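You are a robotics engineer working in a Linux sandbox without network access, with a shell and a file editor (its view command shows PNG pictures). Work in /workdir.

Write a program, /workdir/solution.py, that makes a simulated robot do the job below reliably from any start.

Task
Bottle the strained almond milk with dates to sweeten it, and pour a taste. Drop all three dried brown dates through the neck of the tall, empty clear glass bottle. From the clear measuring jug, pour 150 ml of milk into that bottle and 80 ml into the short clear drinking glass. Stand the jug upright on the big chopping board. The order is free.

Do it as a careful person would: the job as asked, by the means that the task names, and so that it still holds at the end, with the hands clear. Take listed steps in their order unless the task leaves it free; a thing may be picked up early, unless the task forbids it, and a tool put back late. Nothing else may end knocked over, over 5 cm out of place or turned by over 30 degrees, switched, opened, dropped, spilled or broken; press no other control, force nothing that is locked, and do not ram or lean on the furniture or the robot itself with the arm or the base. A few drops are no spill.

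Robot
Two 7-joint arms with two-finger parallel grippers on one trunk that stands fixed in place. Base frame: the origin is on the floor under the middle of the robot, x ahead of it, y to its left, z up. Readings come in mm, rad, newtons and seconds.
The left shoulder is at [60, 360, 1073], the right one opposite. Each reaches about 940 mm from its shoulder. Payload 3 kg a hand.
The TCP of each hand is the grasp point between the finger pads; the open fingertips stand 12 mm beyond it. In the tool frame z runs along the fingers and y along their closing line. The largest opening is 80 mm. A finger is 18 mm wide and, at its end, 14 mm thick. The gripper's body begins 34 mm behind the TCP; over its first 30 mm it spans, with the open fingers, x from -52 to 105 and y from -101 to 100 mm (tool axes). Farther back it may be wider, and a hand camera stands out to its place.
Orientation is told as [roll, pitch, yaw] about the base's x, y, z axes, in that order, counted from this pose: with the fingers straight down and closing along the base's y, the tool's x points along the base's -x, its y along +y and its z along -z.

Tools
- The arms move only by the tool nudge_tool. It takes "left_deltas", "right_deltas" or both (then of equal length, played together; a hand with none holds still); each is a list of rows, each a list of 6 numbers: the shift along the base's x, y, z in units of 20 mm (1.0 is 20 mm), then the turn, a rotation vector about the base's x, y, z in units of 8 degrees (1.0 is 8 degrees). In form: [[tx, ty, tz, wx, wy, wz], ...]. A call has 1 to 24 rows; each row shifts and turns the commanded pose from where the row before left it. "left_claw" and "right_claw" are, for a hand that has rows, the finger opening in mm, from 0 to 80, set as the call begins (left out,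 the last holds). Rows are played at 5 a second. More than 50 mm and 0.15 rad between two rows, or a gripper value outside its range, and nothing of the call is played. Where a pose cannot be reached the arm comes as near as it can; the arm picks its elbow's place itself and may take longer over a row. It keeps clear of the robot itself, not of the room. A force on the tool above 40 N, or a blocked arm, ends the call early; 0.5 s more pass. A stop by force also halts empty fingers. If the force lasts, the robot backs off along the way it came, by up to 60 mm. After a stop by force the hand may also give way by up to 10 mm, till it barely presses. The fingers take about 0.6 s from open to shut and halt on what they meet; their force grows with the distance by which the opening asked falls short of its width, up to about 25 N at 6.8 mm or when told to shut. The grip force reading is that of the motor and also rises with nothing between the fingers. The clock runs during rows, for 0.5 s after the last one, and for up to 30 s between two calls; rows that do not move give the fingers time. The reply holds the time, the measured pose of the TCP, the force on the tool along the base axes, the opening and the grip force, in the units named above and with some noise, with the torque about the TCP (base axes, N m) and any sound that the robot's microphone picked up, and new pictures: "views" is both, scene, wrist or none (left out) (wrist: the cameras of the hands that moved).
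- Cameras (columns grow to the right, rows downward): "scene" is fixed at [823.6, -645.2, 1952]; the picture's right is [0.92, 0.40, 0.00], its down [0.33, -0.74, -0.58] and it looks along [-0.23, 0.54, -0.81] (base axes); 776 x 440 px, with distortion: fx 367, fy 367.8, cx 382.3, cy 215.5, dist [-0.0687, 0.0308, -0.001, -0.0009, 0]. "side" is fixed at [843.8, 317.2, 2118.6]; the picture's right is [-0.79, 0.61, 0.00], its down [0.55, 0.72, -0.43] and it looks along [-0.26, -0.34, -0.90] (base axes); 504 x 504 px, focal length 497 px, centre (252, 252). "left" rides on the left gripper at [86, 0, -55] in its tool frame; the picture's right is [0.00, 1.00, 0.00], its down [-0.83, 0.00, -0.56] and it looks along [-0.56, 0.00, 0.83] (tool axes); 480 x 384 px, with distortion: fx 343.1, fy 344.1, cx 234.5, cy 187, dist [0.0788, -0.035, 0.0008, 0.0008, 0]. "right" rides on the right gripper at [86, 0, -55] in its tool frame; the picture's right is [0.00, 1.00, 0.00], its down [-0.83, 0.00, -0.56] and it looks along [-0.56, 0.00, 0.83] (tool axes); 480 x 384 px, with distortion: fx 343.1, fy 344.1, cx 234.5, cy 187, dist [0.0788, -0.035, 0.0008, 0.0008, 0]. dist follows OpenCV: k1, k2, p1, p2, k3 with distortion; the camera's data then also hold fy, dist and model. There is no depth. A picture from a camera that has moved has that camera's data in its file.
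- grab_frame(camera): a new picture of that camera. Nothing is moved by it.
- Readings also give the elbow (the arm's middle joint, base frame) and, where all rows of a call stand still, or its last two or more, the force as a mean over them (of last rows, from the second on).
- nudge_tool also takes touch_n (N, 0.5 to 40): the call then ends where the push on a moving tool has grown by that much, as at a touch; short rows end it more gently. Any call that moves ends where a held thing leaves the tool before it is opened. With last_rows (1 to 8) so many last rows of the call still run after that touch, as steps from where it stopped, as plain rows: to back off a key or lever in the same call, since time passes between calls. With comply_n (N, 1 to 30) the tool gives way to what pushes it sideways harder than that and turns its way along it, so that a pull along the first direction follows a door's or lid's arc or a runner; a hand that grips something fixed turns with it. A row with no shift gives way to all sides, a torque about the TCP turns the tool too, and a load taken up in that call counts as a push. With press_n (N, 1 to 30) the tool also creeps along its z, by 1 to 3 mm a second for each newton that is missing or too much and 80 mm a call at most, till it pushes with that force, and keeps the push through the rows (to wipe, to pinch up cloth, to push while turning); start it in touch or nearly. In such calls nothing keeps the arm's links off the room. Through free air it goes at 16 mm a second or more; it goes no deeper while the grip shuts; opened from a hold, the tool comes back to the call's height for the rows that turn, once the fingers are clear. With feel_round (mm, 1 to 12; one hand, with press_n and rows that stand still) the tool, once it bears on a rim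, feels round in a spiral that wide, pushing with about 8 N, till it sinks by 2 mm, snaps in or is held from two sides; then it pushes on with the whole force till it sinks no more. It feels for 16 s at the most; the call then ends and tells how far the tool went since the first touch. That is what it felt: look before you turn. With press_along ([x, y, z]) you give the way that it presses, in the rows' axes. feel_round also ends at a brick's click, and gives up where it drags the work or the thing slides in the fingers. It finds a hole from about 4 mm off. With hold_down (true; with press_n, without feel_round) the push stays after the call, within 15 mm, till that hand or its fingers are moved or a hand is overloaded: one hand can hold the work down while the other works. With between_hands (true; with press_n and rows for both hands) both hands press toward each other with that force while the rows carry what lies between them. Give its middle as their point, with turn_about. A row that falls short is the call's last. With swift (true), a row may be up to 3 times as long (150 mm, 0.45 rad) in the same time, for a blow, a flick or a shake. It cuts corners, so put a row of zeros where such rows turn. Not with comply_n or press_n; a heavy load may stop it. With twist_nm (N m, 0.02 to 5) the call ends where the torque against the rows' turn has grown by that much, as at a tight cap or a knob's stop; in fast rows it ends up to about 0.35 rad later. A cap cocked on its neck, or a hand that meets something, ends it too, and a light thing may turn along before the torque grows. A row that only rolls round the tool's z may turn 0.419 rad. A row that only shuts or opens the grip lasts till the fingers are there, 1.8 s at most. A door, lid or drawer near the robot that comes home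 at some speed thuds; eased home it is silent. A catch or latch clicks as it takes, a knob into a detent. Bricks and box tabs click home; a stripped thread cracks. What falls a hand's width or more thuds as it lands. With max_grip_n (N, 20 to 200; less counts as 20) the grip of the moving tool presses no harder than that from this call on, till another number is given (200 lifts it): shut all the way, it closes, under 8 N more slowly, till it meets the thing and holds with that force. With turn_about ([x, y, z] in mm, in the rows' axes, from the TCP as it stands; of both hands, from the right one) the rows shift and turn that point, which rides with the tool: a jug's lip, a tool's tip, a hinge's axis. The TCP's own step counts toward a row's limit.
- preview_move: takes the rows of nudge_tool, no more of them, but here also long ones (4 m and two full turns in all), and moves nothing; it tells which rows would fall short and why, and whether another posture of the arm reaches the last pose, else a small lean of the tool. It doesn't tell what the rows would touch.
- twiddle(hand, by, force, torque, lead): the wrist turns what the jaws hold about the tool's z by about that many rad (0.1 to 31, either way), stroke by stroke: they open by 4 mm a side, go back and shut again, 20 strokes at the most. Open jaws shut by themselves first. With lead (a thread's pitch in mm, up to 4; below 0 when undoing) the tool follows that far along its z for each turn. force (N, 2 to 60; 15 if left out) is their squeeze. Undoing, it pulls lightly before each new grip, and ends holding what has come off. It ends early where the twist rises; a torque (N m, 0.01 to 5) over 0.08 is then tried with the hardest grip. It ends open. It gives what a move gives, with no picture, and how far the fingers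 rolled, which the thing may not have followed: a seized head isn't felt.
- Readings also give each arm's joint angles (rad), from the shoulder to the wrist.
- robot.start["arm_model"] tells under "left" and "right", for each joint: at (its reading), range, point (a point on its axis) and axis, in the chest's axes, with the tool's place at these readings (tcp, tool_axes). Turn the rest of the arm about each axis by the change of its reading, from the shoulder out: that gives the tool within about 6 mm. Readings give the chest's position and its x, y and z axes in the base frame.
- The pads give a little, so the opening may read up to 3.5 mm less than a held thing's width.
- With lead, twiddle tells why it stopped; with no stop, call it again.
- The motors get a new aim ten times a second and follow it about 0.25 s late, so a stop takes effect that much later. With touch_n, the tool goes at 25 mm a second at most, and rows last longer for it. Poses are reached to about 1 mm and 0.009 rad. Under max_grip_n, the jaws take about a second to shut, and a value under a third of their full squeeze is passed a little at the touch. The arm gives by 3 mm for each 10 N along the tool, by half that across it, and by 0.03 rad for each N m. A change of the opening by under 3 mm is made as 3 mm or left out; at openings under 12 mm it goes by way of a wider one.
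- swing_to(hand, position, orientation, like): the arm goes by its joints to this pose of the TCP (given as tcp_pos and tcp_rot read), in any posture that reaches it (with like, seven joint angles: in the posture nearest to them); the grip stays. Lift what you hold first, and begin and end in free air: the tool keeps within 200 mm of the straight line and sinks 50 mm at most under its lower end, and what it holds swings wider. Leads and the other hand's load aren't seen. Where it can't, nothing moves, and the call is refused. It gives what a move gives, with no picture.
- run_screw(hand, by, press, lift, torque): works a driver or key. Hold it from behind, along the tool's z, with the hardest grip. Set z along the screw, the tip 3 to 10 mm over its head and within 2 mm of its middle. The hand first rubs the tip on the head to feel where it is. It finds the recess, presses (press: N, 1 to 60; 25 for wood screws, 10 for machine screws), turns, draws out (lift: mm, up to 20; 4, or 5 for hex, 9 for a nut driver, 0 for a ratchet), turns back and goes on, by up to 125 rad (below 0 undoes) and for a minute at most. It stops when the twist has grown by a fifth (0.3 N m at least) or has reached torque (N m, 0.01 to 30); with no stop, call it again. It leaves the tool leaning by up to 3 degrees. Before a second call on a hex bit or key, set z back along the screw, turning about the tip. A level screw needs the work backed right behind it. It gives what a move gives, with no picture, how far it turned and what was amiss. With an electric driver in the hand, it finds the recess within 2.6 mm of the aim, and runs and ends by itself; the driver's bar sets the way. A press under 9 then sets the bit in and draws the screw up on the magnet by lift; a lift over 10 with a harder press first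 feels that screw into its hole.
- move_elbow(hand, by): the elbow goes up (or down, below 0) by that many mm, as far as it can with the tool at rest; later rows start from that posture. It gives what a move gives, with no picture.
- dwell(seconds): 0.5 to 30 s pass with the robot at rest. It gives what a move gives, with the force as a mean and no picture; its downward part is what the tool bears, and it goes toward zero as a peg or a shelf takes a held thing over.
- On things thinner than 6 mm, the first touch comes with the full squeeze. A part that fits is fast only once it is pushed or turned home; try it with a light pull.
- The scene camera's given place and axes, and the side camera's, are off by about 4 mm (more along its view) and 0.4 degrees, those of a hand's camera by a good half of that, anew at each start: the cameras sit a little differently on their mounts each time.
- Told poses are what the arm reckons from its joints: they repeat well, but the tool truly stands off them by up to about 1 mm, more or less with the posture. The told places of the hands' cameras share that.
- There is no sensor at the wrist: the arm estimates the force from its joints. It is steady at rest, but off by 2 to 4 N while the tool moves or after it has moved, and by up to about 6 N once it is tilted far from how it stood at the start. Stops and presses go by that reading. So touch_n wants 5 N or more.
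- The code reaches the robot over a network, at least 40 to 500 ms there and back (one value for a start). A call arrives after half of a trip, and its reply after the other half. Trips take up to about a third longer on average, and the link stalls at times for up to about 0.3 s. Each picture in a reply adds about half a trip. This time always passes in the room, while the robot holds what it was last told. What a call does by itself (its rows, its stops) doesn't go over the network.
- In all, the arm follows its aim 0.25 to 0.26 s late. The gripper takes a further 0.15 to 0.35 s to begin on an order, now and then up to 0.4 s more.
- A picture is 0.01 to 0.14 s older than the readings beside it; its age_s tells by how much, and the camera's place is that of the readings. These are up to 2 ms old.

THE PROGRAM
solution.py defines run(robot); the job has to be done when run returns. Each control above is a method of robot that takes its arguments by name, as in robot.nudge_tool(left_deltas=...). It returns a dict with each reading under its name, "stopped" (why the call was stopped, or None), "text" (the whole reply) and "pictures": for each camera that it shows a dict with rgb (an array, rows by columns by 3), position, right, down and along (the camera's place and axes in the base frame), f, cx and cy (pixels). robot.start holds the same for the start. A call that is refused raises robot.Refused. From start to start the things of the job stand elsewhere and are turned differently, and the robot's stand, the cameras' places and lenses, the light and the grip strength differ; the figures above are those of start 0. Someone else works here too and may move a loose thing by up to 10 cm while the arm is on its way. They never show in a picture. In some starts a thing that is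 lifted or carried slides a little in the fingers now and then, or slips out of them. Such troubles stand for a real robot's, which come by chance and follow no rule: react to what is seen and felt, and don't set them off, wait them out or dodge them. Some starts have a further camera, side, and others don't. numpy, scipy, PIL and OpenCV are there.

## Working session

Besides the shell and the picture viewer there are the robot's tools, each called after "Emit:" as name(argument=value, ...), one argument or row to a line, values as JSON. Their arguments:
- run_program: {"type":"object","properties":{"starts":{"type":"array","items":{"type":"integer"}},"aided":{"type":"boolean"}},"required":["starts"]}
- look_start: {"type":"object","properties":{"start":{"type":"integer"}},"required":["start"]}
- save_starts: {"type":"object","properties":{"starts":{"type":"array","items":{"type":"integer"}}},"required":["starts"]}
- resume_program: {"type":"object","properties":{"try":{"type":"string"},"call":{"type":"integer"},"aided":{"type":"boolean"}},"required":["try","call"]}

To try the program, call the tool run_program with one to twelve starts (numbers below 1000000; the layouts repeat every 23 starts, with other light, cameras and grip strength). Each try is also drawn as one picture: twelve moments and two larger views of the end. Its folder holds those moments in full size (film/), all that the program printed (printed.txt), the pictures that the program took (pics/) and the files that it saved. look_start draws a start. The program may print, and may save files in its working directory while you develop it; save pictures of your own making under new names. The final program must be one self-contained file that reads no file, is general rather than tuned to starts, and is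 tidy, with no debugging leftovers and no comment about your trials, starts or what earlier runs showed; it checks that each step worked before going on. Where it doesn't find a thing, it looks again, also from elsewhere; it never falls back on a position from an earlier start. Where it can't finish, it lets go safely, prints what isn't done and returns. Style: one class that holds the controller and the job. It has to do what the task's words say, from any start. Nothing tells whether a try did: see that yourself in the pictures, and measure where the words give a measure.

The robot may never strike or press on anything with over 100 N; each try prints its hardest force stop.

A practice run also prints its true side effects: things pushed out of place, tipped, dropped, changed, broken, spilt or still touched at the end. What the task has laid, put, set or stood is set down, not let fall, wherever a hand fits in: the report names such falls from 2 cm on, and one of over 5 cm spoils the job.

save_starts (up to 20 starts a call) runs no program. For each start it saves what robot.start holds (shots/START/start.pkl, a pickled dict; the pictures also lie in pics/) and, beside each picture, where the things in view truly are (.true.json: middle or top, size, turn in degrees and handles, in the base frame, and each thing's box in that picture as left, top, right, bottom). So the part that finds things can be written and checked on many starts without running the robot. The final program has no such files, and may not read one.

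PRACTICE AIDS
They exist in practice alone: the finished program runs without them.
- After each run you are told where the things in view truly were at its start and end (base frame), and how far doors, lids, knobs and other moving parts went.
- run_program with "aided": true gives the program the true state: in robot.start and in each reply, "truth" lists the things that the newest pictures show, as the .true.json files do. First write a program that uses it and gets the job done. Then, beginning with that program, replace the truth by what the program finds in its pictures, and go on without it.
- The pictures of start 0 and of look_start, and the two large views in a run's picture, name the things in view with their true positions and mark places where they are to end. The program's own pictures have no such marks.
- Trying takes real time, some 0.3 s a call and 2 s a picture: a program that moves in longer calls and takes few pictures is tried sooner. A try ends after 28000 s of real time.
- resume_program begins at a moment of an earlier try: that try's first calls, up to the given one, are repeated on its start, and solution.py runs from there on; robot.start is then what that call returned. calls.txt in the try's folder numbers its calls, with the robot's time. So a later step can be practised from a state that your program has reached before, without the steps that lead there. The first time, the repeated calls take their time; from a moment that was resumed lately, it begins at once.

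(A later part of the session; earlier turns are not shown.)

```bash
cd /workdir/dev; cat src/a1_head.py src/b_geom.py src/e_motion.py
```

```text
"""Bottles almond milk with dates, pours a taste and stands the jug on the chopping board.

Lengths are in mm, angles in degrees (joints in rad), volumes in ml. Poses are 4 x 4 matrices in
the base frame, and most helpers take whole stacks of them.
"""
from types import SimpleNamespace

import cv2
import numpy as np
from scipy import ndimage
from scipy.spatial.transform import Rotation

HANDS = ("left", "right")
OTHER = {"left": "right", "right": "left"}

# The job.
DATES = 3
AMOUNTS = {"bottle": 150.0, "glass": 80.0}

# Heights of the workplace. Small utensils stay under LOW, everything but the bottle under HIGH.
TABLE, BOARD, LOW, HIGH, TALLEST = 900.0, 920.0, 968.0, 1075.0, 1160.0
BOARD_SIZE = np.array([440.0, 560.0])
MAP_ORIGIN, MAP_STEP, MAP_SHAPE = np.array([240.0, -600.0]), 2.0, (450, 600)

# A lying date's middle is this high.
DATE_MIDDLE = 8.0

# The jug's frame stands on the middle of its base, with x toward the spout. It is carried by the
# top of its HANDLE, and turned by a PINCH on its sloping wall.
SPOUT = np.array([70.0, 0.0, 142.0])
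HANDLE = np.array([-69.5, 0.0, 131.0])
PINCH, WALL_SLOPE = np.array([57.2, 0.0, 128.0]), 4.6

# Upright cylinders (radius, height) that enclose each tall thing.
HULL = {
    "bottle": [(45, 190), (35, 210), (25, 236)],
    "glass": [(36, 109)],
    "jug": [(68, 145)],
    "funnel": [(68, 72), (42, 100), (24, 128)],
}

# Edges that the clear vessels show: rings (radius, height, points on it), walls (radius, height), the handle (x, z).
RINGS = {"bottle": [(38, 2, 28), (24, 218, 14), (24, 230, 18)], "glass": [(31, 1, 16), (34, 109, 32)],
         "jug": [(50, 3, 12)]}
WALLS = {"bottle": [(43, 8), (43, 130), (39, 150), (29, 175), (30, 200)], "glass": [(31, 6), (35.3, 104)],
         "jug": [(50.3, 8), (59.3, 140)]}
HANDLE_LINE = np.array([(-63, 132), (-80, 133), (-92, 126), (-97, 110), (-97, 80), (-96, 45)], float)

# Inside the vessels: the radius, the height of the floor, and ml for each mm of depth.
INSIDE = {"bottle": (40.0, 7.5, 5.13), "glass": (28.5, 10.5, 2.53)}

# Tilts of the jug, and how much it can hold at them. It is filled with FULLEST at the most.
CAPACITY = np.array([(0, 1300), (40, 667), (50, 484), (54, 400), (58, 317), (62, 240), (66, 173), (70, 115),
                     (74, 66), (78, 30), (82, 6), (88, -20)], float).T
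FULLEST = 400.0

# The spout travels at the height CARRY. It arrives at FIRST_TILT, and pours OVER a mouth and SHORT of its middle.
CARRY, FIRST_TILT, OVER = 1185.0, 42.0, 14.0
SHORT = {"bottle": 6.0, "glass": 10.0}

# The watching camera faces this height on the vessel, from one of these dips and distances.
WATCH = {"bottle": (150, (16, 24), (370, 410, 460)), "glass": (90, (23, 30), (340, 390, 450))}

# Balls (x, y, z, radius) in the tool's frame that enclose the hand, its camera and the wrist.
HAND_BALLS = np.array(
    [(0, y, z, 24) for y in (-80, -40, 0, 40, 80) for z in (-57, -92)]
    + [(-38, 0, -70, 22), (89, 0, -60, 21), (52, 0, -88, 18), (0, 0, -140, 62), (0, 0, -210, 62)], float)
FINGER_BALLS = np.array([(0, y, -8, 18) for y in (-42, 0, 42)], float)

# Three corners of a finger pad's back in the tool's frame, with the fingers shut.
PAD = np.array([(10.2, 8.5, 9.3), (10.2, 8.5, -5.3), (-3.5, 8.5, -5.3)])


# ---------------------------------------------------------------------------------- geometry

def pose(xyz=(0, 0, 0), yaw=0.0, pitch=0.0, roll=0.0):
    """A shift, then turns about z, the new y and the new x."""
    xyz = np.asarray(xyz, float)
    shape = np.broadcast_shapes(xyz.shape[:-1], np.shape(yaw), np.shape(pitch), np.shape(roll))
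    angles = np.stack([np.broadcast_to(a, shape) for a in (yaw, pitch, roll)], -1).reshape(-1, 3)
    result = np.zeros(shape + (4, 4))
    result[..., :3, :3] = Rotation.from_euler("ZYX", angles, degrees=True).as_matrix().reshape(shape + (3, 3))
    result[..., :3, 3] = xyz
    result[..., 3, 3] = 1
    return result


DOWN = np.diag([-1.0, 1, -1, 1])
CAMERA = pose((86, 0, -55), pitch=-34.26)


def tool(xyz, heading, dip, roll=0.0):
    """Fingers pointing along a heading, dip degrees under the level, with the camera below or behind."""
    return pose(xyz, heading, 0, roll) @ pose(pitch=np.asarray(dip) - 90.0) @ DOWN


def viewpoint(target, heading, dip, distance):
    """The tool pose at which the hand's camera faces a target."""
    back = np.multiply.outer(distance, [0, 0, -1.0])
    return tool(target, heading, dip) @ pose(back) @ np.linalg.inv(CAMERA)


def place(frame, points):
    """Points (n, 3) of a frame, or of a stack of frames, in the outer frame."""
    return points @ np.swapaxes(frame[..., :3, :3], -1, -2) + frame[..., None, :3, 3]


def shifted(frame, shift):
    """The same orientation, moved along the base axes."""
    return pose(shift) @ frame


def along(heading, length=1.0, z=0.0):
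    """A vector with the given level length and height."""
    angle = np.radians(heading)
    return np.stack(np.broadcast_arrays(length * np.cos(angle), length * np.sin(angle), z), -1).astype(float)


def at_height(rows, z):
    """Points with the x and y that begin each row."""
    return np.c_[rows[:, :2], np.full(len(rows), z)]


def bearing(vector):
    return np.degrees(np.arctan2(vector[..., 1], vector[..., 0]))


def wrap(angle):
    return (angle + 180.0) % 360.0 - 180.0


def grid(*axes):
    """Every combination of the values, as one flat array for each argument."""
    return [a.ravel() for a in np.meshgrid(*[np.asarray(a, float) for a in axes], indexing="ij")]


def difference(start, end):
    """The shift and the rotation vector (rad) that lead from one pose to another."""
    turn = end[..., :3, :3] @ np.swapaxes(start[..., :3, :3], -1, -2)
    vector = Rotation.from_matrix(turn.reshape(-1, 3, 3)).as_rotvec().reshape(turn.shape[:-1])
    return end[..., :3, 3] - start[..., :3, 3], vector


def angles_of(frame):
    """Roll, pitch and yaw (rad) of a pose."""
    yaw = np.arctan2(frame[1, 0], frame[0, 0])
    rest = pose(yaw=-np.degrees(yaw)) @ frame
    return np.array([np.arctan2(-rest[1, 2], rest[1, 1]), np.arctan2(-rest[2, 0], rest[0, 0]), yaw])


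def between(keys, count):
    """Straight steps through key values (..., key, value), count of them from each key to the next."""
    share = (np.arange(1, count + 1) / count)[:, None]
    steps = keys[..., :-1, None, :] + share * np.diff(keys, axis=-2)[..., None, :]
    return np.concatenate([keys[..., :1, :], steps.reshape(keys.shape[:-2] + (-1, keys.shape[-1]))], -2)


def jug_poses(keys):
    """Jug poses from rows of: the spout's x, y and z, the heading and the tilt."""
    return pose(keys[..., :3], keys[..., 3], keys[..., 4]) @ pose(-SPOUT)


JUG_SKIN = np.vstack([along(np.arange(0, 360, 30), 48 + z / 12, z) for z in (0, 48, 96, 144)]
                     + [SPOUT, (-101, 0, 30), (-101, 0, 85)])


def arm_of(start, hand):
    """The joints of one arm as screw axes in the base frame."""
    model, chest = start["arm_model"][hand], np.array(start["chest position"])
    axes = np.array(model["axis"]) / np.linalg.norm(model["axis"], axis=1, keepdims=True)
    tcp = pose(chest + model["tcp"])
    tcp[:3, :3] = Rotation.from_matrix(np.transpose(model["tool_axes"])).as_matrix()
    low, high = np.transpose(model["range"])
    return SimpleNamespace(at=np.array(model["at"]), low=low, high=high, points=chest + model["point"], axes=axes,
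                           cross=np.cross(np.eye(3), axes[:, None]), tcp=tcp, shoulder=chest + model["point"][1])


def forward(arm, joints):
    """The tool's pose, and a point on and the direction of each joint's axis."""
    shape = joints.shape[:-1]
    turn, shift = np.broadcast_to(np.eye(3), shape + (3, 3)), np.zeros(shape + (3,))
    points, axes = [], []
    for i, cross in enumerate(arm.cross):
        points.append(turn @ arm.points[i] + shift)
        axes.append(turn @ arm.axes[i])
        angle = (joints[..., i] - arm.at[i])[..., None, None]
        turn = turn @ (np.eye(3) + np.sin(angle) * cross + (1 - np.cos(angle)) * (cross @ cross))
        shift = points[-1] - turn @ arm.points[i]
    frame = pose(shift)
    frame[..., :3, :3] = turn
    return frame @ arm.tcp, np.stack(points, -2), np.stack(axes, -2)


def inverse(arm, target, joints, rounds):
    """Damped least squares from the given joints; also tells which targets were reached."""
    for _ in range(rounds):
        frame, points, axes = forward(arm, joints)
        shift, turn = difference(frame, target)
        error = np.concatenate([shift / 300, turn], -1)
        jacobian = np.concatenate([np.cross(axes, frame[:, None, :3, 3] - points) / 300, axes], -1)
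        normal = np.swapaxes(jacobian, 1, 2) @ jacobian + 0.002 * np.eye(6)
        step = (jacobian @ np.linalg.solve(normal, error[..., None]))[..., 0]
        step /= np.maximum(1, np.abs(step).max(1, keepdims=True) / 0.6)
        joints = np.clip(joints + step, arm.low + 0.06, arm.high - 0.06)
    return joints, np.linalg.norm(error, axis=1) < 0.008


def arm_balls(arm, joints, carried):
    """Centres and radii of balls that enclose the arm (the first seven) and the hand's balls."""
    frame, points, _ = forward(arm, joints)
    shoulder, upper, elbow, wrist = (points[..., i, :] for i in (1, 2, 3, 4))
    links = [0.4 * shoulder + 0.6 * upper, upper] + [elbow + s * (wrist - elbow) for s in (0, 0.25, 0.5, 0.75, 1)]
    centres = np.concatenate([np.stack(links, -2), place(frame, carried[:, :3])], -2)
    return centres, np.r_[65, 70, 75, 65, 65, 80, 80, carried[:, 3]]


class Job:
    """Drives both arms and does the job."""

    def __init__(self, robot):
        self.robot = robot
        self.state = robot.start
        self.random = np.random.default_rng(0)
        self.arms = {hand: arm_of(robot.start, hand) for hand in HANDS}
        self.aim = {hand: self.tcp(hand) for hand in HANDS}
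        self.home = {hand: self.joints(hand) for hand in HANDS}
        self.mounts = {hand: [] for hand in HANDS}
        self.board = None
        self.things = {}
        self.lost = {"bottle", "glass", "jug"}
        self.jug_heading = 0.0
        self.dates = []
        self.holder = None
        self.grip = None
        self.most_milk = FULLEST
        self.seen_floor = None
        self.dropped = 0
        self.poured = {}
        self.served = set()
        self.stood = False

    # ------------------------------------------------------------------------------ readings

    def tcp(self, hand):
        roll, pitch, yaw = np.degrees(self.state[hand + "_tcp_rot"])
        return pose(self.state[hand + "_tcp_pos"], yaw, pitch, roll) @ DOWN

    def joints(self, hand):
        return np.array(self.state[hand + "_joint angles"])

    def width(self, hand):
        return self.state[hand + "_width"]

    # ------------------------------------------------------------------------------ planning

    def carried(self, hand, fingers=True):
        """Balls in the tool's frame around the hand and what it holds."""
        balls = [HAND_BALLS] + [FINGER_BALLS] * fingers
        if hand == self.holder:
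            points = place(np.linalg.inv(self.grip), JUG_SKIN)
            balls.append(np.c_[points, np.zeros(len(points))])
        return np.vstack(balls)

    def obstacles(self, ignore):
        """Upright cylinders (axis, radius, top) around the tall things that stand on the worktop."""
        for name, foot in self.things.items():
            if name not in ignore and not (name == "jug" and self.holder):
                yield from ((foot[:2], radius, foot[2] + height) for radius, height in HULL[name])
                if name == "jug":
                    yield (foot + along(self.jug_heading, -85))[:2], 20, foot[2] + 140

    def gap_to_arm(self, hand, centres, radii, joints):
        """Room between the balls and the other arm, as it would stand at the given joints."""
        others, sizes = arm_balls(self.arms[OTHER[hand]], joints, self.carried(OTHER[hand]))
        square = (centres ** 2).sum(-1)[..., None] - 2 * centres @ others.T + (others ** 2).sum(-1)
        return (np.sqrt(np.maximum(square, 0)) - sizes - radii[:, None]).min((-1, -2))

    def room(self, hand, joints, floor=HIGH, ignore=(), fingers=True, other=True):
        """The least distance of the arm at these joints from anything that it might hit."""
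        centres, radii = arm_balls(self.arms[hand], joints, self.carried(hand, fingers))
        floor = floor if "bottle" in self.things else TALLEST
        bottom = centres[..., 2] - radii
        gaps = [bottom[..., 2:7].min(-1) - max(floor, LOW + 50), bottom[..., 7:].min(-1) - floor,
                (centres[..., 7:, 0] - radii[7:]).min(-1) - self.arms[hand].shoulder[0] - 90]
        for axis, radius, top in self.obstacles(ignore):
            apart = np.linalg.norm(centres[..., :2] - axis, axis=-1)
            gaps.append((np.hypot(np.maximum(apart - radius, 0), np.maximum(centres[..., 2] - top, 0)) - radii).min(-1))
        if other:
            gaps.append(self.gap_to_arm(hand, centres, radii, self.joints(OTHER[hand])) - 15)
        return np.min(gaps, 0)

    def postures(self, hand, targets, tries):
        """Joints with a raised elbow that reach the targets, and the target that each belongs to."""
        arm = self.arms[hand]
        index = np.repeat(np.arange(len(targets)), tries)
        seeds = [0, 0.2, 0, 1.7, 0, 1.4, 0] + self.random.normal(size=(len(index), 7)) * [.4, .3, .4, .3, .7, .4, 0]
        seeds[:, 0] += arm.axes[0, 2] * np.radians(bearing(targets[index, :3, 3] - arm.shoulder))
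        seeds[:, 6] = self.random.uniform(arm.low[6] + 0.5, arm.high[6] - 0.5, len(index))
        seeds[::tries] = self.joints(hand)
        joints, reached = inverse(arm, targets[index], seeds, 22)
        return index[reached], joints[reached]

    def plan(self, hand, paths, costs=0.0, tries=0, least=4.0, **scene):
        """Ranks paths (path, step, 4, 4) of the tool: a list of (cost, index, joints at each step).

        With tries, the arm may begin in any posture; without, it begins as it stands.
        """
        arm = self.arms[hand]
        if tries:
            index, joints = self.postures(hand, paths[:, 0], tries)
        else:
            index, joints = np.arange(len(paths)), np.tile(self.joints(hand), (len(paths), 1))
            least = min(least, self.room(hand, self.joints(hand), **scene) - 1)
        track = np.zeros((len(index), 0, 7))
        for step in range(paths.shape[1]):
            if len(index):
                joints, good = inverse(arm, paths[index, step], joints, 6)
                good &= joints[:, 3] > 0.62
                track = np.concatenate([track, joints[:, None]], 1)[good]
                index, joints = index[good], joints[good]
        if not len(index):
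            return []
        room = np.concatenate([self.room(hand, part, **scene) for part in np.array_split(track, len(track) // 50 + 1)])
        limit = np.minimum(track - arm.low, arm.high - track).min((1, 2))
        cost = (np.broadcast_to(costs, len(paths))[index]
                + 4 * np.maximum(0.45 - limit, 0)
                + 3 * np.maximum(1.0 - track[..., 3].min(1), 0) + 0.8 * np.maximum(1.7 - track[..., 3].min(1), 0)
                + 2 * np.maximum(0.5 - track[..., 5].min(1), 0)
                + 0.3 * np.abs(track[..., 2]).max(1)
                + 0.3 * np.abs(np.diff(track, axis=1)).max(2).sum(1)
                + 0.15 * np.abs(track[:, 0] - self.joints(hand)).max(1)
                + np.maximum(1 - room / 35, 0).mean(1) * 3 + np.maximum(1 - room.min(1) / 20, 0) * 2)
        return [(cost[i], index[i], track[i]) for i in np.argsort(cost) if room[i].min() >= least]

    def route(self, hand, goal):
        """Joint postures that lead to the goal through free air, or None."""
        arm, start = self.arms[hand], self.joints(hand)
        needed = min(20.0, self.room(hand, np.array([start, goal])).min() - 2)
        if self.room(hand, between(np.array([start, goal]), 30)).min() >= needed:
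            return np.array([start, goal])
        for spread in (0.4, 0.8):
            middles = np.repeat([(start + goal) / 2, self.home[hand]], 60, 0)
            vias = np.clip(middles + self.random.normal(size=middles.shape) * spread, arm.low + 0.3, arm.high - 0.3)
            keys = np.stack(np.broadcast_arrays(start, vias, goal), 1)
            for key in keys[np.argsort(np.linalg.norm(np.diff(keys, axis=1), axis=2).sum(1))]:
                if key[1, 3] > 0.7 and self.room(hand, between(key, 24)).min() >= needed:
                    return key
        return None

    # ------------------------------------------------------------------------------ moving

    def arrived(self, hand, target):
        """Whether the last call ran to its end and left the hand at the target."""
        shift, turn = difference(self.tcp(hand), target)
        done = not self.state["stopped"] and np.linalg.norm(shift) < 5 and np.linalg.norm(turn) < 0.04
        self.aim[hand] = target if done else self.tcp(hand)
        return done

    def follow(self, hand, poses, speed=150.0, spin=35.0, **options):
        """Leads the tool through the poses at no more than speed mm and spin degrees a second."""
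        poses = np.concatenate([[self.aim[hand]], np.reshape(poses, (-1, 4, 4))])
        rows = []
        for shift, turn in zip(*difference(poses[:-1], poses[1:])):
            seconds = max(np.linalg.norm(shift) / speed, np.degrees(np.linalg.norm(turn)) / spin)
            count = int(np.ceil(5 * seconds - 1e-3))
            rows += [(np.r_[shift / 20, np.degrees(turn) / 8] / max(count, 1)).tolist()] * count
        for first in range(0, len(rows), 24):
            part = np.array(rows[first:first + 24])
            target = shifted(self.aim[hand], 20 * part[:, :3].sum(0))
            for turn in Rotation.from_rotvec(8 * part[:, 3:], degrees=True).as_matrix():
                target[:3, :3] = turn @ target[:3, :3]
            self.state = self.robot.nudge_tool(**{hand + "_deltas": part.tolist()}, **options)
            if not self.arrived(hand, target):
                return False
        return True

    def fingers(self, hand, opening, **options):
        self.state = self.robot.nudge_tool(**{hand + "_deltas": [[0] * 6] * 6, hand + "_claw": opening}, **options)
        return self.width(hand)

    def swing(self, hand, goal, target=None):
        """Takes the arm by its joints to a posture, and there to the target pose if one is given."""
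        keys = self.route(hand, goal)
        if keys is None:
            return False
        stops = [q for a, b in zip(keys, keys[1:])
                 for q in between(np.array([a, b]), int(np.abs(b - a).max() / 1.6) + 1)[1:]]
        for joints in stops:
            frame = target if joints is stops[-1] and target is not None else forward(self.arms[hand], joints)[0]
            angles = angles_of(frame @ DOWN)
            try:
                self.state = self.robot.swing_to(hand=hand, position=frame[:3, 3].tolist(),
                                                 orientation=angles.tolist(), like=joints.tolist())
            except self.robot.Refused:
                return False
            if not self.arrived(hand, frame):
                return False
        return True

    def enter(self, hand, paths, ranking):
        """Swings to the beginning of the best path that the arm can get to; returns its index."""
        for _, index, track in ranking[:6]:
            if self.swing(hand, track[0], paths[index, 0]):
                return index
        return None
```

```bash
cd /workdir/dev; cat src/f_look.py src/g_dates.py
```

```text
    # ------------------------------------------------------------------------------ looking

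    def view(self, hand, picture):
        """A hand's picture made ready for use; the first ones with open fingers show how its camera sits."""
        if self.width(hand) > 78 and len(self.mounts[hand]) < 9:
            self.mounts[hand].append(mount_of(view_of(picture), self.tcp(hand), self.width(hand))[0])
        return view_of(picture, np.median(self.mounts[hand] or [(0, 0, 0)], 0))

    def photo(self, hand):
        return self.view(hand, self.robot.grab_frame(camera=hand)["pictures"][hand])

    def retire(self, hand):
        """Takes an empty hand up and out of the other's way."""
        arm = self.arms[hand]
        side = np.sign(arm.shoulder[1])
        rest = tool((400, 380 * side, 1330), 0, 90)[None, None]
        if np.linalg.norm(self.tcp(hand)[:3, 3] - rest[0, 0, :3, 3]) > 10:
            self.rise(hand)
            self.enter(hand, rest, self.plan(hand, rest, tries=20))

    def rise(self, hand):
        """Lifts a hand that is down among the things, as straight up as the arm allows."""
        lack = HIGH + 45 - self.aim[hand][2, 3]
        if lack > 15 or self.room(hand, self.joints(hand)) < 5:
            inward, extra = grid([0, 30, 60, 100], [0, 40, 90])
            toward = bearing(self.arms[hand].shoulder - self.aim[hand][:3, 3])
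            ends = shifted(self.aim[hand], along(toward, inward, max(lack, 10) + extra))
            for _, index, track in self.plan(hand, ends[:, None], inward / 100 + extra / 100, least=-50)[:1]:
                self.follow(hand, ends[index], speed=80)

    def hidden(self, eyes, target, name):
        """Whether some other tall thing stands between each of the eyes and the target."""
        points = target + np.linspace(0, 1, 30)[:, None, None] * (eyes - target)
        blocked = np.zeros(len(eyes), bool)
        for axis, radius, top in self.obstacles([name]):
            apart = np.linalg.norm(points[..., :2] - axis, axis=-1)
            blocked |= ((apart < radius + 30) & (points[..., 2] < top + 15)).any(0)
        return blocked

    def viewpoints(self, hand, target, dips, distances, name, headings, costs, **scene):
        """Poses from which a hand's camera faces a point, and their ranking; the first values are preferred."""
        heading, dip, distance = grid(headings, dips, distances)
        paths = viewpoint(target, heading, dip, distance)[:, None]
        foot = self.things.get(name, np.asarray(target, float))
        cost = (np.repeat(costs, len(dips) * len(distances))
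                + np.abs(dip - dips[0]) / 25 + np.abs(distance - distances[0]) / 120
                + 3 * self.hidden((paths[:, 0] @ CAMERA)[:, :3, 3], foot, name))
        return paths, self.plan(hand, paths, cost, tries=4, least=15, **scene)

    def look_from(self, hand, paths, ranking):
        """A picture from the best of the viewpoints, or None where the arm gets to none of them."""
        self.rise(hand)
        if self.enter(hand, paths, ranking) is None:
            return None
        if self.width(hand) < 75:
            self.fingers(hand, 80)
        return self.photo(hand)

    def look_at(self, hand, target, dips, distances, name=None, aside=0.0):
        """A picture of a point from the hand's own side, or from so many degrees round from there."""
        turns = np.arange(-90, 91, 15)
        headings = bearing(target - self.arms[hand].shoulder) + aside + turns
        return self.look_from(hand, *self.viewpoints(hand, target, dips, distances, name, headings, np.abs(turns) / 40))

    def make_way(self, hand, busy):
        """Retires a hand that is in the way of the other arm's coming postures."""
        if self.gap_along(hand, self.joints(hand), busy) < 30:
            self.retire(hand)

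    def gap_along(self, hand, joints, busy):
        """Room between this arm at the joints and the other arm at all of its busy postures."""
        centres, radii = arm_balls(self.arms[OTHER[hand]], busy, self.carried(OTHER[hand]))
        return self.gap_to_arm(OTHER[hand], centres, radii, joints).min()

    def nearest_hands(self, point):
        """The empty hands, the one with the nearer shoulder first."""
        return sorted((hand for hand in HANDS if hand != self.holder and not self.holds_date(hand)),
                      key=lambda hand: np.linalg.norm(self.arms[hand].shoulder - point))

    def look_down(self, target, name=None, aside=0.0):
        """Pictures (one, or none where no hand gets there) of a place on the worktop from well above it."""
        for hand in self.nearest_hands(target):
            view = self.look_at(hand, np.r_[target[:2], BOARD + 30], (62, 52), (450, 520), name, aside)
            if view is not None:
                return [view]
        return []

    # ------------------------------------------------------------------------------ knowing where things are

    def survey(self):
        """Looks over the worktop and finds the board, the tall things and the dates."""
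        pictures = self.robot.start["pictures"]
        scene, views = view_of(pictures["scene"]), [self.view(hand, pictures[hand]) for hand in HANDS]
        for places in (((780, 170, 0), (530, 190, -35)), ((700, 330, -30), (650, 60, 30))):
            for side in (1, -1):
                for x, y, aside in places:
                    views += self.look_down(np.array([x, side * y, BOARD]), aside=side * aside)
            self.board, quality = find_board(views + [scene])
            if quality > 0.8:
                break
        else:
            raise RuntimeError("the chopping board is not to be seen")
        funnel = find_funnel(views + [scene])
        for name in ("bottle", "jug", "glass"):
            self.locate(name, views)
        if funnel is not None:
            self.things["funnel"] = funnel
        self.dates = self.dates_in(views)

    def ground(self, points):
        """The height of the board or the table under each of the points."""
        local = (points[..., :2] - self.board[:2, 3]) @ self.board[:2, :2]
        return np.where((np.abs(local) < BOARD_SIZE / 2).all(-1), BOARD, TABLE)

    def spots(self, name):
        """Places on the worktop at which a vessel may stand, clear of the other vessels."""
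        xy = np.transpose(grid(np.arange(300, 1050, 7), np.arange(-500, 500, 7)))
        for other in set(RINGS) - self.lost - {name, "jug" if self.holder else name}:
            xy = xy[np.linalg.norm(xy - self.things[other][:2], axis=1) > HULL[other][0][0] + 20]
        return np.c_[xy, self.ground(xy)]

    def locate(self, name, views=()):
        """Finds a lost vessel, with pictures from more and more places until two of them agree on it."""
        views, spots, foot = list(views), self.spots(name), self.things.get(name)
        for attempt, aside in enumerate((0, 45, 0, -45, 20, 0, -20, 60, 0)):
            if name in self.lost and views:
                foot, heading, fits = find_vessel(views, name, spots)
                if max(fits) > 0.46 and sum(fit > 0.36 for fit in fits) > 1:
                    self.note(name, foot, heading)
            if name not in self.lost:
                return
            if attempt % 3 == 2:
                foot = spots[self.random.integers(len(spots))]
            for view in self.look_down(foot, name, aside):
                views.append(view)
                if find_vessel([view], name, foot[None])[2][0] < 0.25:
                    spots = spots[np.linalg.norm(spots - foot, axis=1) > 15]
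        raise RuntimeError(f"the {name} is not to be seen standing anywhere")

    def note(self, name, foot, heading):
        self.things[name] = foot
        self.lost.discard(name)
        if name == "jug":
            self.jug_heading = heading

    def confirm(self, name, view):
        """Brings a vessel's place up to date from a picture; tells whether it stands as it was believed to."""
        if view is None:
            return False
        old, facing, spots = self.things[name], self.jug_heading, self.spots(name)
        foot, heading, (here,) = find_vessel([view], name, old[None], facing)
        *elsewhere, (there,) = find_vessel([view], name, spots[np.linalg.norm(spots - old, axis=1) < 135], facing)
        if here > max(0.3, 0.75 * there):
            sight = old - view.eye
            if -sight[2] < np.linalg.norm(sight[:2]):
                # From low down, only a sideways shift can be measured well.
                side = along(bearing(sight) + 90)
                shift, _ = climb(lambda rows: likeness(view, name, pose(old + rows * side, heading))
                                 - 0.003 * rows[:, 0] ** 2, [0], [3])
                foot = old + shift * side
            self.note(name, foot, heading)
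            return np.linalg.norm(foot - old) < 7 and abs(wrap(heading - facing)) < 10
        if there > 0.46:
            self.note(name, *elsewhere)
        else:
            self.lost.add(name)
        return False

    def dates_in(self, views):
        """The missing dates as far as two pictures agree on them, the surest first."""
        found = np.vstack([np.zeros((0, 5))] + [
            find_dates(view, np.r_[self.board[:2, 3], level + DATE_MIDDLE], 420, 1.4)
            for view in views for level in (BOARD, TABLE)])
        found = found[(found[:, 2] == self.ground(found) + DATE_MIDDLE)
                      & (np.linalg.norm(found[:, :2] - self.things["bottle"][:2], axis=1) > 55)]
        together = np.linalg.norm(found[:, None, :2] - found[:, :2], axis=-1) < 10
        support = np.where(together.sum(1) > 1, together @ (7 - found[:, 4]) - found[:, 4], -np.inf)
        return list(found[peaks(support, found[:, :2], 18, DATES - self.dropped)])

    # ------------------------------------------------------------------------------ the dates

    def bottle_dates(self):
        """Drops the dates into the bottle one by one, looking for them anew when none is known."""
        places = [(0, 0, 0), (-130, 130, 0), (130, -130, 0), (130, 130, 0), (-130, -130, 0)]
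        fruitless = 0
        for _ in range(24):
            if self.dropped == DATES or fruitless == len(places):
                break
            self.locate("bottle")
            if not self.dates:
                middle, aside = self.board[:3, 3] + places[fruitless], self.random.uniform(20, 45)
                self.dates = self.dates_in(self.look_down(middle, aside=aside) + self.look_down(middle, aside=-aside))
                fruitless += not self.dates
                continue
            picked = self.pick_date(self.dates.pop(0))
            if picked:
                hand, held, path = picked
                try:
                    self.dropped += self.drop_date(hand, held)
                finally:
                    self.return_date(hand, path)

    def date_paths(self, hand, date, grips):
        """Ways down to a date (x, y, z, heading), for grips given as rows of turn, dip and roll."""
        grasp = tool(date[:3], date[3] + grips[:, 0], grips[:, 1], grips[:, 2])
        corners = np.array([(x, y, 12.0) for x in (-9, 9) for y in (-27, 27)])
        sunk = date[2] - DATE_MIDDLE + 1.5 - place(grasp, corners)[..., 2].min(1)
        grasp = grasp @ pose(np.multiply.outer(sunk / grasp[:, 2, 2], [0, 0, 1.0]))
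        close = grasp @ pose((0, 0, -45))
        top = shifted(close, along(bearing(self.arms[hand].shoulder - date[:3]), 45, 0))
        top[:, 2, 3] = HIGH + 45
        return np.stack([top, shifted(close, (top - close)[:, :3, 3] / 2), close, grasp], 1)

    def date_near(self, hand, date):
        """The date as the hand's camera sees it now, or None; one that has been moved is noted for a new approach."""
        found = find_dates(self.photo(hand), date[:3], 60, 0.6)
        found = found[found[:, 4] < 5]
        if not len(found):
            return None
        seen = found[np.linalg.norm(found[:, :2] - date[:2], axis=1).argmin()]
        seen[3] = date[3] + wrap(2 * (seen[3] - date[3])) / 2
        if np.linalg.norm(seen[:2] - date[:2]) < 15 and abs(seen[3] - date[3]) < 25:
            return seen
        self.dates = [seen] + [other for other in self.dates if np.linalg.norm(other[:2] - seen[:2]) > 15]
        return None

    def pick_date(self, date):
        """Takes a date with a light grip. Returns the hand, the date's pose in the tool's frame and the way down."""
        end, turn, dip, roll = grid([0, 180], [0, -12, 12, -24, 24], np.arange(45, 136, 15), [0, -6, 6, -12, 12])
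        grips, costs = np.c_[end + turn, dip, roll], (turn / 10) ** 2 + np.abs(dip - 90) / 20 + (roll / 7) ** 2
        for hand in self.nearest_hands((date[:3] + self.things["bottle"]) / 2):
            self.rise(hand)
            paths = self.date_paths(hand, date, grips)
            ranking = self.plan(hand, paths, costs, tries=4, floor=date[2], fingers=False, other=False)
            if ranking:
                self.make_way(OTHER[hand], ranking[0][2])
            index = self.enter(hand, paths, ranking)
            if index is not None:
                break
        else:
            return None
        for steps, touch in ((slice(1, 3), {}), (slice(2, 4), {"touch_n": 10})):
            date = self.date_near(hand, date)
            if date is None:
                return None
            path = self.date_paths(hand, date, grips[[index]])[0]
            if not self.follow(hand, path[steps], **{hand + "_claw": 34}, **touch):
                self.follow(hand, self.aim[hand] @ pose((0, 0, -45)))
                return None
        held = np.linalg.inv(self.aim[hand]) @ pose(date[:3], date[3] + grips[index, 0])
        for opening in (15, 12):
            self.fingers(hand, opening, max_grip_n=20)
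            if self.holds_date(hand):
                self.follow(hand, path[2::-1], speed=80)
                break
        if self.holds_date(hand):
            return hand, held, path
        self.fingers(hand, 34)
        return None

    def holds_date(self, hand):
        return hand != self.holder and self.state[hand + "_finger_force"] > 1.2 and 10 < self.width(hand) < 24

    def return_date(self, hand, path):
        """Lays a date that is still in the hand back where it came from."""
        if self.holds_date(hand):
            ranking = self.plan(hand, path[None], tries=20, floor=TABLE, fingers=False, least=0)
            if self.enter(hand, path[None], ranking) is None:
                raise RuntimeError("there is no way to lay a date down again")
            self.follow(hand, path[1:], touch_n=8)
            self.fingers(hand, 34)
            self.follow(hand, path[2::-1])

    def drop_paths(self, held):
        """Ways that stand a held date on end with its tip in the bottle's mouth, and their costs."""
        heading, dip = grid(np.arange(0, 360, 20), [15, 25, 35, 45, 135, 145, 155, 165, 175])
        ends = tool((0, 0, 0), heading, dip)
        middle, axis = (ends @ held)[:, :3, 3], (ends @ held)[:, :3, 0]
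        slant = np.degrees(np.arccos(np.minimum(np.abs(axis[:, 2]), 1)))
        ends[:, :2, 3] = self.things["bottle"][:2] - (middle - 7 * axis * np.sign(axis[:, 2:]))[:, :2]
        corners = np.array([(x, 0, z) for x in (-9.0, 9.0) for z in (-20, 12)])
        ends[:, 2, 3] = self.mouth("bottle")[2] + 4 - place(ends, corners)[..., 2].min(1)
        return np.stack([shifted(ends, (0, 0, 45)), ends], 1)[slant < 27], slant[slant < 27] / 12

    def drop_date(self, hand, held):
        """Lets the held date fall into the bottle; tells whether the other hand saw the milk rise."""
        watcher = OTHER[hand]
        outward = -np.sign(self.arms[watcher].shoulder[1])
        for aside in (25, 25, 55, 0, 25):
            self.locate("bottle")
            view = self.look_at(watcher, self.things["bottle"] + (0, 0, 130), (42, 32, 22), (340, 400, 470), "bottle",
                                aside * outward)
            if not self.confirm("bottle", view):
                continue
            paths, costs = self.drop_paths(held)
            index = self.enter(hand, paths, self.plan(hand, paths, costs, tries=4, fingers=False, least=2))
            if not self.holds_date(hand):
                return False
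            if index is None:
                continue
            planned = self.things["bottle"]
            inside = self.follow(hand, paths[index, 1], touch_n=8)
            before = self.photo(watcher)
            inside = inside and self.confirm("bottle", before) and np.linalg.norm(self.things["bottle"] - planned) < 4
            inside = inside and self.holds_date(hand)
            if inside:
                self.fingers(hand, 34)
            self.follow(hand, paths[index, 0])
            if inside:
                return bool(risen(before, self.photo(watcher), planned, self.poured["bottle"]) > 0)
        return False
```

```bash
cd /workdir; ls; ls runs | tail -30; d=$(ls -d runs/024*94*); echo $d; ls $d; sed -n 100,120p $d/calls.txt | cut -c1-330
```

```text
dev
pics
runs
shots
solution.py
start0
022_start74
022_start81
022_start83
022_start84
022_start86
022_start91
023_start54
023_start55
023_start56
023_start57
023_start59
023_start62
023_start64
023_start65
023_start67
023_start69
023_start70
023_start72
024_start100
024_start101
024_start102
024_start103
024_start92
024_start93
024_start94
024_start95
024_start96
024_start97
024_start98
024_start99
runs/024_start94
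calls.txt
film
film.png
log.txt
pics
pour.pkl
printed.txt
solution.py
100 110.6 s grab_frame
101 112.6 s nudge_tool
102 114.4 s nudge_tool
103 117.2 s swing_to
104 119.1 s swing_to
105 119.2 s grab_frame
106 121.3 s swing_to
107 121.4 s preview_move
108 126.9 s nudge_tool
109 132.4 s nudge_tool
110 134.0 s nudge_tool
111 136.2 s nudge_tool
112 138.3 s nudge_tool
113 140.1 s nudge_tool
114 142.3 s nudge_tool
115 142.4 s grab_frame
116 143.9 s nudge_tool
117 146.2 s swing_to
118 149.0 s swing_to
119 151.8 s swing_to
120 151.9 s grab_frame
```

```bash
cd /workdir; d=runs/024_start94; grep -n -i -B8 -A14 "not arrived" $d/log.txt | cut -c1-420 | head -90; cat dev/hooks/log.py | head -60; cat dev/hooks/trace.py | head -80; ls $d/pics | head -100 | tr '\n' ' '
```

```text
41-   [90 t=101.1] glass tilt 68.9 read 30.2 = 76 ml model 77 left 48 excess -83 rests 2 held [-1.   1.8  0.2] 0.47 floor 11.9 real 1080
42-   [92 t=102.3] glass tilt 68.9 read 30.3 = 77 ml model 77 left 48 excess -83 rests 3 held [-1.   1.8  0.2] 0.47 floor 11.9 real 1087
43-   [94 t=106.3] glass tilt 76.5 read 31.6 = 80 ml model 78 left 47 excess 3 rests 0 held [ 1.5 -0.2  0.4] 0.45 floor 11.9 real 1117
44-   [96 t=108.1] glass tilt 69.2 read 32.8 = 83 ml model 79 left 45 excess -81 rests 1 held [ 1.5 -0.2  0.4] 0.45 floor 11.9 real 1137
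45-   [98 t=109.3] glass tilt 69.2 read 31.3 = 79 ml model 81 left 45 excess -81 rests 2 held [ 1.5 -0.2  0.4] 0.45 floor 11.9 real 1147
46-   [100 t=110.6] glass tilt 69.2 read 31.4 = 79 ml model 79 left 45 excess -81 rests 3 held [ 1.5 -0.2  0.4] 0.45 floor 11.9 real 1152
47-[102 t=114.4] pour ['glass'] -> None 371.8s
48-   [113 t=140.1] ['left hand out of reach, approached as far as the arm can: row 6 (row 6: the arm would meet the other arm; short by 4.0 mm and 0.0 rad)']
49:   not arrived left [-5.85  7.26 43.07] [-0.  0.  0.] [ 0.64  0.56  0.52  1.26 -0.54  1.44  1.76]
50-   [115] confirm jug True [ 549.25 -170.13  920.  ] shift [-0.75 -0.12] 32.0 
51-[115 t=142.3] stand_jug [] -> True 50.1s
52-   grip right [ 0. 90.  0.] [ 788. -288.  928.   90.] reach 732
53-   fingers right 15 16.7 6.2
54-[125 t=162.6] pick_date [] -> right 26.5s
55-   [127] confirm bottle True [590.54 -54.13 920.  ] shift [1.25 1.88]  
56-   [131] confirm bottle True [590.22 -53.51 920.  ] shift [-0.31  0.62]  
57-   TEXT ["right joints allow a turn about the tool's z of: [1.222, -4.363]", 'heard: thud']
58-   [134] risen 2.5
59-[134 t=178.2] drop_date ['right'] -> True 29.8s
60-   grip right [180.  90.   0.] [ 695. -287.  928.   84.] reach 639
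61-   fingers right 15 17.8 11.8
62-[142 t=193.2] pick_date [] -> right 24.7s
63-   [144] confirm bottle True [589.6  -52.88 920.  ] shift [-0.62  0.62]  
import builtins, pickle, time as _time
BUDGET=4200
np.set_printoptions(precision=2, suppress=True, linewidth=200)
def log(*a):
    with open('log.txt','a') as f: builtins.print(*a,file=f)
class Spy:
    """robot wrapper: logs stops, keeps the truth"""
    def __init__(s,r):
        s.t0=_time.time(); s.r=r; s.start=r.start; s.Refused=r.Refused; s.n=0; s.truth={}; s.shots=[]; s.t=0; s.note(r.start); s.tag=''
    def note(s,rep):
        by={}
        for t in rep.get('truth',[]): by.setdefault(t['name'],[]).append(t)
        s.truth.update(by); s.t=rep.get('time_s',s.t)
    def __getattr__(s,name):
        f=getattr(s.r,name)
        def call(**kw):
            if s.n>520 or _time.time()-s.t0>BUDGET: raise SystemError('call budget')
            try: rep=f(**kw)
            except s.Refused as e:
                log('   REFUSED',name,str(e)[:200]); raise
            s.n+=1; s.note(rep)
            if rep.get('stopped'): log(f'   [{s.n} t={s.t}] STOP',name,rep['stopped'])
            extra=[l for l in rep['text'].split('\n') if 'sound' in l or 'short' in l]
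            if s.tag: log('   TEXT',[l for l in rep['text'].split('\n') if not l.startswith(('left_','right_','time','chest'))][:4]); s.tag=''
            if extra: log(f'   [{s.n} t={s.t}]',str(extra)[:300])
            return rep
        return call
def true_jug(spy):
    t=spy.truth['measuring jug'][0]; c=np.array(t['centre'])-along(t['yaw'],17); return np.r_[c[:2],c[2]-72],wrap(t['yaw']+180),t['tilt']
def true_things(spy):
    b=spy.truth['glass bottle'][0]['centre']; g=spy.truth['drinking glass'][0]['centre']
    return {'bottle':np.array([b[0],b[1],920.]),'glass':np.array([g[0],g[1],900.]),'jug':true_jug(spy)[0]}
J=[None]
def wrapm(name):
    f=getattr(Job,name)
    def g(s,*a,**k):
        t=_time.time(); r=f(s,*a,**k)
        log(f'[{s.robot.n} t={s.robot.t}] {name}',[x for x in a if isinstance(x,str)],'->',(round(r[0]) if name=='bring_jug' and r[0] is not None else str(r[0] if isinstance(r,tuple) else r)[:20]),'%.1fs'%(_time.time()-t)); return r
    setattr(Job,name,g)
for n in ('pick_date','drop_date','take_jug','grasp_jug','turn_jug','lift_jug','bring_jug','stand_jug','pour'): wrapm(n)
_arr=Job.arrived
def arrived(s,hand,target):
    r=_arr(s,hand,target)
    if not r: log('   not arrived',hand,*difference(s.tcp(hand),target),s.joints(hand))
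    return r
Job.arrived=arrived
_route=Job.route
def route(s,hand,goal):
    r=_route(s,hand,goal)
    if r is None: log('   no route',hand,s.joints(hand),goal)
    return r
Job.route=route
_reach=Job.reachable
def reachable(s,keys):
    r=_reach(s,keys)
    if not r: log('   preview says no',keys[-1])
    return r
Job.reachable=reachable
_fing=Job.fingers
def fingers(s,hand,w,**o):
    r=_fing(s,hand,w,**o)
    if w<20: log('   fingers',hand,w,r,s.state[hand+'_finger_force'])
    return r
Job.fingers=fingers
_conf=Job.confirm
def confirm(s,name,view):
    old=s.things[name]; r=_conf(s,name,view)
    log(f'   [{s.robot.n}] confirm',name,r,s.things[name],'shift',(s.things[name]-old)[:2],round(s.jug_heading,1) if name=='jug' else '','LOST' if name in s.lost else '')
    return r
Job.confirm=confirm
_surv=Job.survey
def survey(s):
    _surv(s); log(f'[{s.robot.n}] survey',s.board[:2,3],round(bearing(s.board[:3,0])),s.things,s.jug_heading,[d.round(1).tolist() for d in s.dates])
Job.survey=survey
_risen=risen
def risen(*a):
    r=_risen(*a); log(f'   [{J[0].robot.n}] risen',r); return r
_f2=Job.fingers
def fingers(s,hand,w,**o):
    if w==34 and s.holds_date(hand): s.robot.tag='x'
    return _f2(s,hand,w,**o)
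Job.fingers=fingers
_held=find_held_jug; HELD=[(np.zeros(3),0)]
def find_held_jug(views,jug):
    r=_held(views,jug); HELD[0]=r
    if len(views)>1: log('   held refit',r)
    return r
_rd=Job.read_depth; POUR=[]
def read_depth(s,name,view,empty,most):
    import inspect
    r=_rd(s,name,view,empty,most); L=inspect.currentframe().f_back.f_locals
    if 'guesses' not in L: log('   top-up read',r); return r
    G=L['guesses']; b=G.misfit.argmin()
    log(f"   [{s.robot.n} t={s.robot.t}] {name} tilt {s.jug_key()[4]:.1f} read",r if r is None else '%.1f = %.0f ml'%(r,r*L['per_mm']),f"model {G.poured[b]:.0f} left {G.left[b]:.0f} excess {G.left[b]-capacity(s.jug_key()[4]):.0f} rests {L['rests']} held",HELD[0][0].round(1),round(HELD[0][1],2),'floor %.1f'%(-9 if s.seen_floor is None else s.seen_floor.mean()),'real %.0f'%(_time.time()-s.robot.t0))
    POUR.append(dict(n=s.robot.n,t=s.robot.t,name=name,tilt=s.jug_key()[4],depth=r or 0,calm=L['rests'],foot=s.things[name],mount=np.median(s.mounts[OTHER[s.holder]] or [(0,0,0)],0),watcher=OTHER[s.holder],jug=s.aim[s.holder]@np.linalg.inv(s.grip)))
    return r
Job.read_depth=read_depth
def job_main(j): j.run()
def run(robot):
    j=J[0]=Job(Spy(robot))
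    try: job_main(j)
    finally: pickle.dump(POUR,open('pour.pkl','wb')); log('END',j.poured,j.served,j.dropped,j.stood,j.robot.n,j.robot.t)
_dp=Job.date_paths
def date_paths(s,hand,date,grips):
    if len(grips)==1 and getattr(s,'_g',None)!=(hand,*grips[0],round(date[0]/20)): s._g=(hand,*grips[0],round(date[0]/20)); log('   grip',hand,grips[0],date[:4].round(),'reach %.0f'%np.linalg.norm((date[:3]-s.arms[hand].shoulder)[:2]))
    return _dp(s,hand,date,grips)
Job.date_paths=date_paths
000_left.json 000_left.png 000_right.json 000_right.png 000_scene.json 000_scene.png 000_side.json 000_side.png 002_left.json 002_left.png 004_left.json 004_left.png 007_right.json 007_right.png 009_right.json 009_right.png 012_left.json 012_left.png 021_right.json 021_right.png 028_right.json 028_right.png 031_right.json 031_right.png 034_right.json 034_right.png 036_right.json 036_right.png 038_right.json 038_right.png 040_right.json 040_right.png 043_right.json 043_right.png 045_right.json 045_right.png 047_right.json 047_right.png 049_right.json 049_right.png 052_right.json 052_right.png 054_right.json 054_right.png 056_right.json 056_right.png 058_right.json 058_right.png 060_right.json 060_right.png 063_right.json 063_right.png 065_right.json 065_right.png 067_right.json 067_right.png 069_right.json 069_right.png 076_right.json 076_right.png 083_right.json 083_right.png 086_right.json 086_right.png 088_right.json 088_right.png 091_right.json 091_right.png 093_right.json 093_right.png 095_right.json 095_right.png 097_right.json 097_right.png 099_right.json 099_right.png 102_right.json 102_right.png 104_right.json 104_right.png 106_right.json 106_right.png 109_right.json 109_right.png 111_right.json 111_right.png 114_right.json 114_right.png 116_right.json 116_right.png 118_right.json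 118_right.png 124_right.json 124_right.png 137_left.json 137_left.png 143_right.json 143_right.png 145_right.json 145_right.png 
```

```bash
cd /workdir; d=runs/024_start97; cut -c1-330 $d/log.txt | head -50; cat $d/printed.txt | head; sed -n 14,30p $d/calls.txt; for s in 92 93 94 95 96 97 98 99 100 101 102 103; do echo $s $(grep -m1 "fingers .* 0 " runs/024_start$s/log.txt); done
```

```text
[8] survey [ 553. -100.] 94 {'bottle': array([ 678.  , -239.44,  920.  ]), 'jug': array([688.69, 257.88, 900.  ]), 'glass': array([379.62, 273.88, 900.  ]), 'funnel': array([408., 417., 900.])} 158.25 [[550.7, -18.9, 928.0, 87.6, 0.4], [460.5, -26.6, 928.0, 93.1, 0.3], [502.0, -152.3, 928.0, 95.0, 0.4]]
   [11] confirm jug True [686.44 259.06 900.  ] shift [-2.25  1.19] 158.8 
   fingers left 0 21.8 30.0
[14 t=24.3] grasp_jug ['left'] -> True 12.7s
[16 t=28.4] lift_jug [] -> True 21.1s
[16 t=28.4] take_jug [] -> True 43.0s
   [18] confirm bottle True [ 682.38 -239.12  920.  ] shift [4.38 0.31]  
[18 t=30.6] bring_jug ['bottle'] -> None 8.8s
   [18] confirm bottle False [ 682.38 -239.12  920.  ] shift [0. 0.]  
[18 t=30.6] pour ['bottle'] -> None 8.8s
   [20] confirm glass True [383.06 277.62 900.  ] shift [3.44 3.75]  
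   [23 t=40.7] STOP nudge_tool stopped in row 15 (left hand): the held thing left the tool; the commanded pose is now the measured one
   not arrived left [-148.62   52.76   24.22] [ 0.15 -0.1   0.84] [-0.51  0.15  0.57  1.58 -0.09  1.42 -2.52]
[23 t=40.7] bring_jug ['glass'] -> 30 76.0s
[23 t=40.7] pour ['glass'] -> None 76.0s
   [31] confirm jug True [724.06 375.   900.  ] shift [2.31 1.19] -157.0 
   fingers left 0 4.1 30.1
[34 t=62.4] grasp_jug ['left'] -> True 20.2s
   [40] confirm jug True [723.37 376.44 900.  ] shift [-0.69  1.44] -96.5 
[40 t=75.9] turn_jug ['left'] -> None 73.3s
   [42] confirm jug True [724.   375.06 900.  ] shift [ 0.62 -1.38] -94.0 
   fingers left 0 4.8 30.0
[45 t=85.7] grasp_jug ['left'] -> True 18.4s
   [51] confirm jug True [722.94 374.12 900.  ] shift [-1.06 -0.94] -88.8 
[51 t=96.7] turn_jug ['left'] -> None 52.4s
   [53] confirm jug True [724. 375. 900.] shift [1.06 0.88] -89.2 
   fingers left 0 4.8 29.6
[56 t=106.6] grasp_jug ['left'] -> True 13.4s
   [62] confirm jug True [724.62 374.63 900.  ] shift [ 0.62 -0.38] -89.0 
[62 t=117.6] turn_jug ['left'] -> None 42.5s
   [65] confirm jug True [722.88 372.38 900.  ] shift [-1.75 -2.25] -88.2 
   fingers left 0 3.1 29.6
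[68 t=130.8] grasp_jug ['left'] -> True 13.7s
   [74] confirm jug True [722.13 372.13 900.  ] shift [-0.75 -0.25] -83.2 
[74 t=141.6] turn_jug ['left'] -> None 48.5s
   [76] confirm jug True [723.06 372.88 900.  ] shift [0.94 0.75] -85.0 
   fingers left 0 4.1 29.8
[79 t=151.8] grasp_jug ['left'] -> True 15.9s
   [85] confirm jug True [721.56 369.   900.  ] shift [-1.5  -3.88] -87.0 
[85 t=162.7] turn_jug ['left'] -> None 44.6s
   [87] confirm jug False [721.12 370.25 900.  ] shift [-0.44  1.25] -69.2 
[87 t=165.5] grasp_jug ['left'] -> False 3.1s
[87 t=165.5] turn_jug ['left'] -> None 8.2s
   [89] confirm jug False [720.75 368.81 900.  ] shift [-0.38 -1.44] -81.5 
[89 t=167.9] grasp_jug ['left'] -> False 2.6s
[89 t=167.9] turn_jug ['left'] -> None 8.0s
   [91] confirm jug True [721.25 368.25 900.  ] shift [ 0.5  -0.56] -83.8 
   fingers left 0 4.8 29.9
[94 t=177.1] grasp_jug ['left'] -> True 19.0s
   [100] confirm jug False [719.81 368.06 900.  ] shift [-1.44 -0.19] -72.0 
Trouble: the jug can't be taken by its handle
Not done: 3 of the dates not seen to arrive in the bottle; 150 ml not seen in the bottle, which holds about 0; 80 ml not seen in the glass, which holds about 0; the jug is not standing on the board
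14 24.3 s nudge_tool
15 26.2 s nudge_tool
16 28.4 s nudge_tool
17 30.6 s swing_to
18 30.8 s grab_frame
19 33.1 s swing_to
20 33.4 s grab_frame
21 36.7 s swing_to
22 37.0 s preview_move
23 40.7 s nudge_tool
24 43.5 s nudge_tool
25 46.2 s swing_to
26 48.8 s swing_to
27 49.1 s grab_frame
28 51.6 s swing_to
29 51.9 s grab_frame
30 55.2 s swing_to
92 fingers left 0 21.8 43.8
93 fingers left 0 21.9 26.5
94 fingers left 0 21.9 30.9
95 fingers left 0 21.8 37.2
96 fingers left 0 21.8 34.2
97 fingers left 0 21.8 30.0
98 fingers left 0 21.9 41.6
99 fingers left 0 22.0 40.7
100 fingers left 0 21.8 30.0
101 fingers left 0 22.0 33.8
102 fingers left 0 21.9 36.8
103 fingers left 0 22.0 23.3
```

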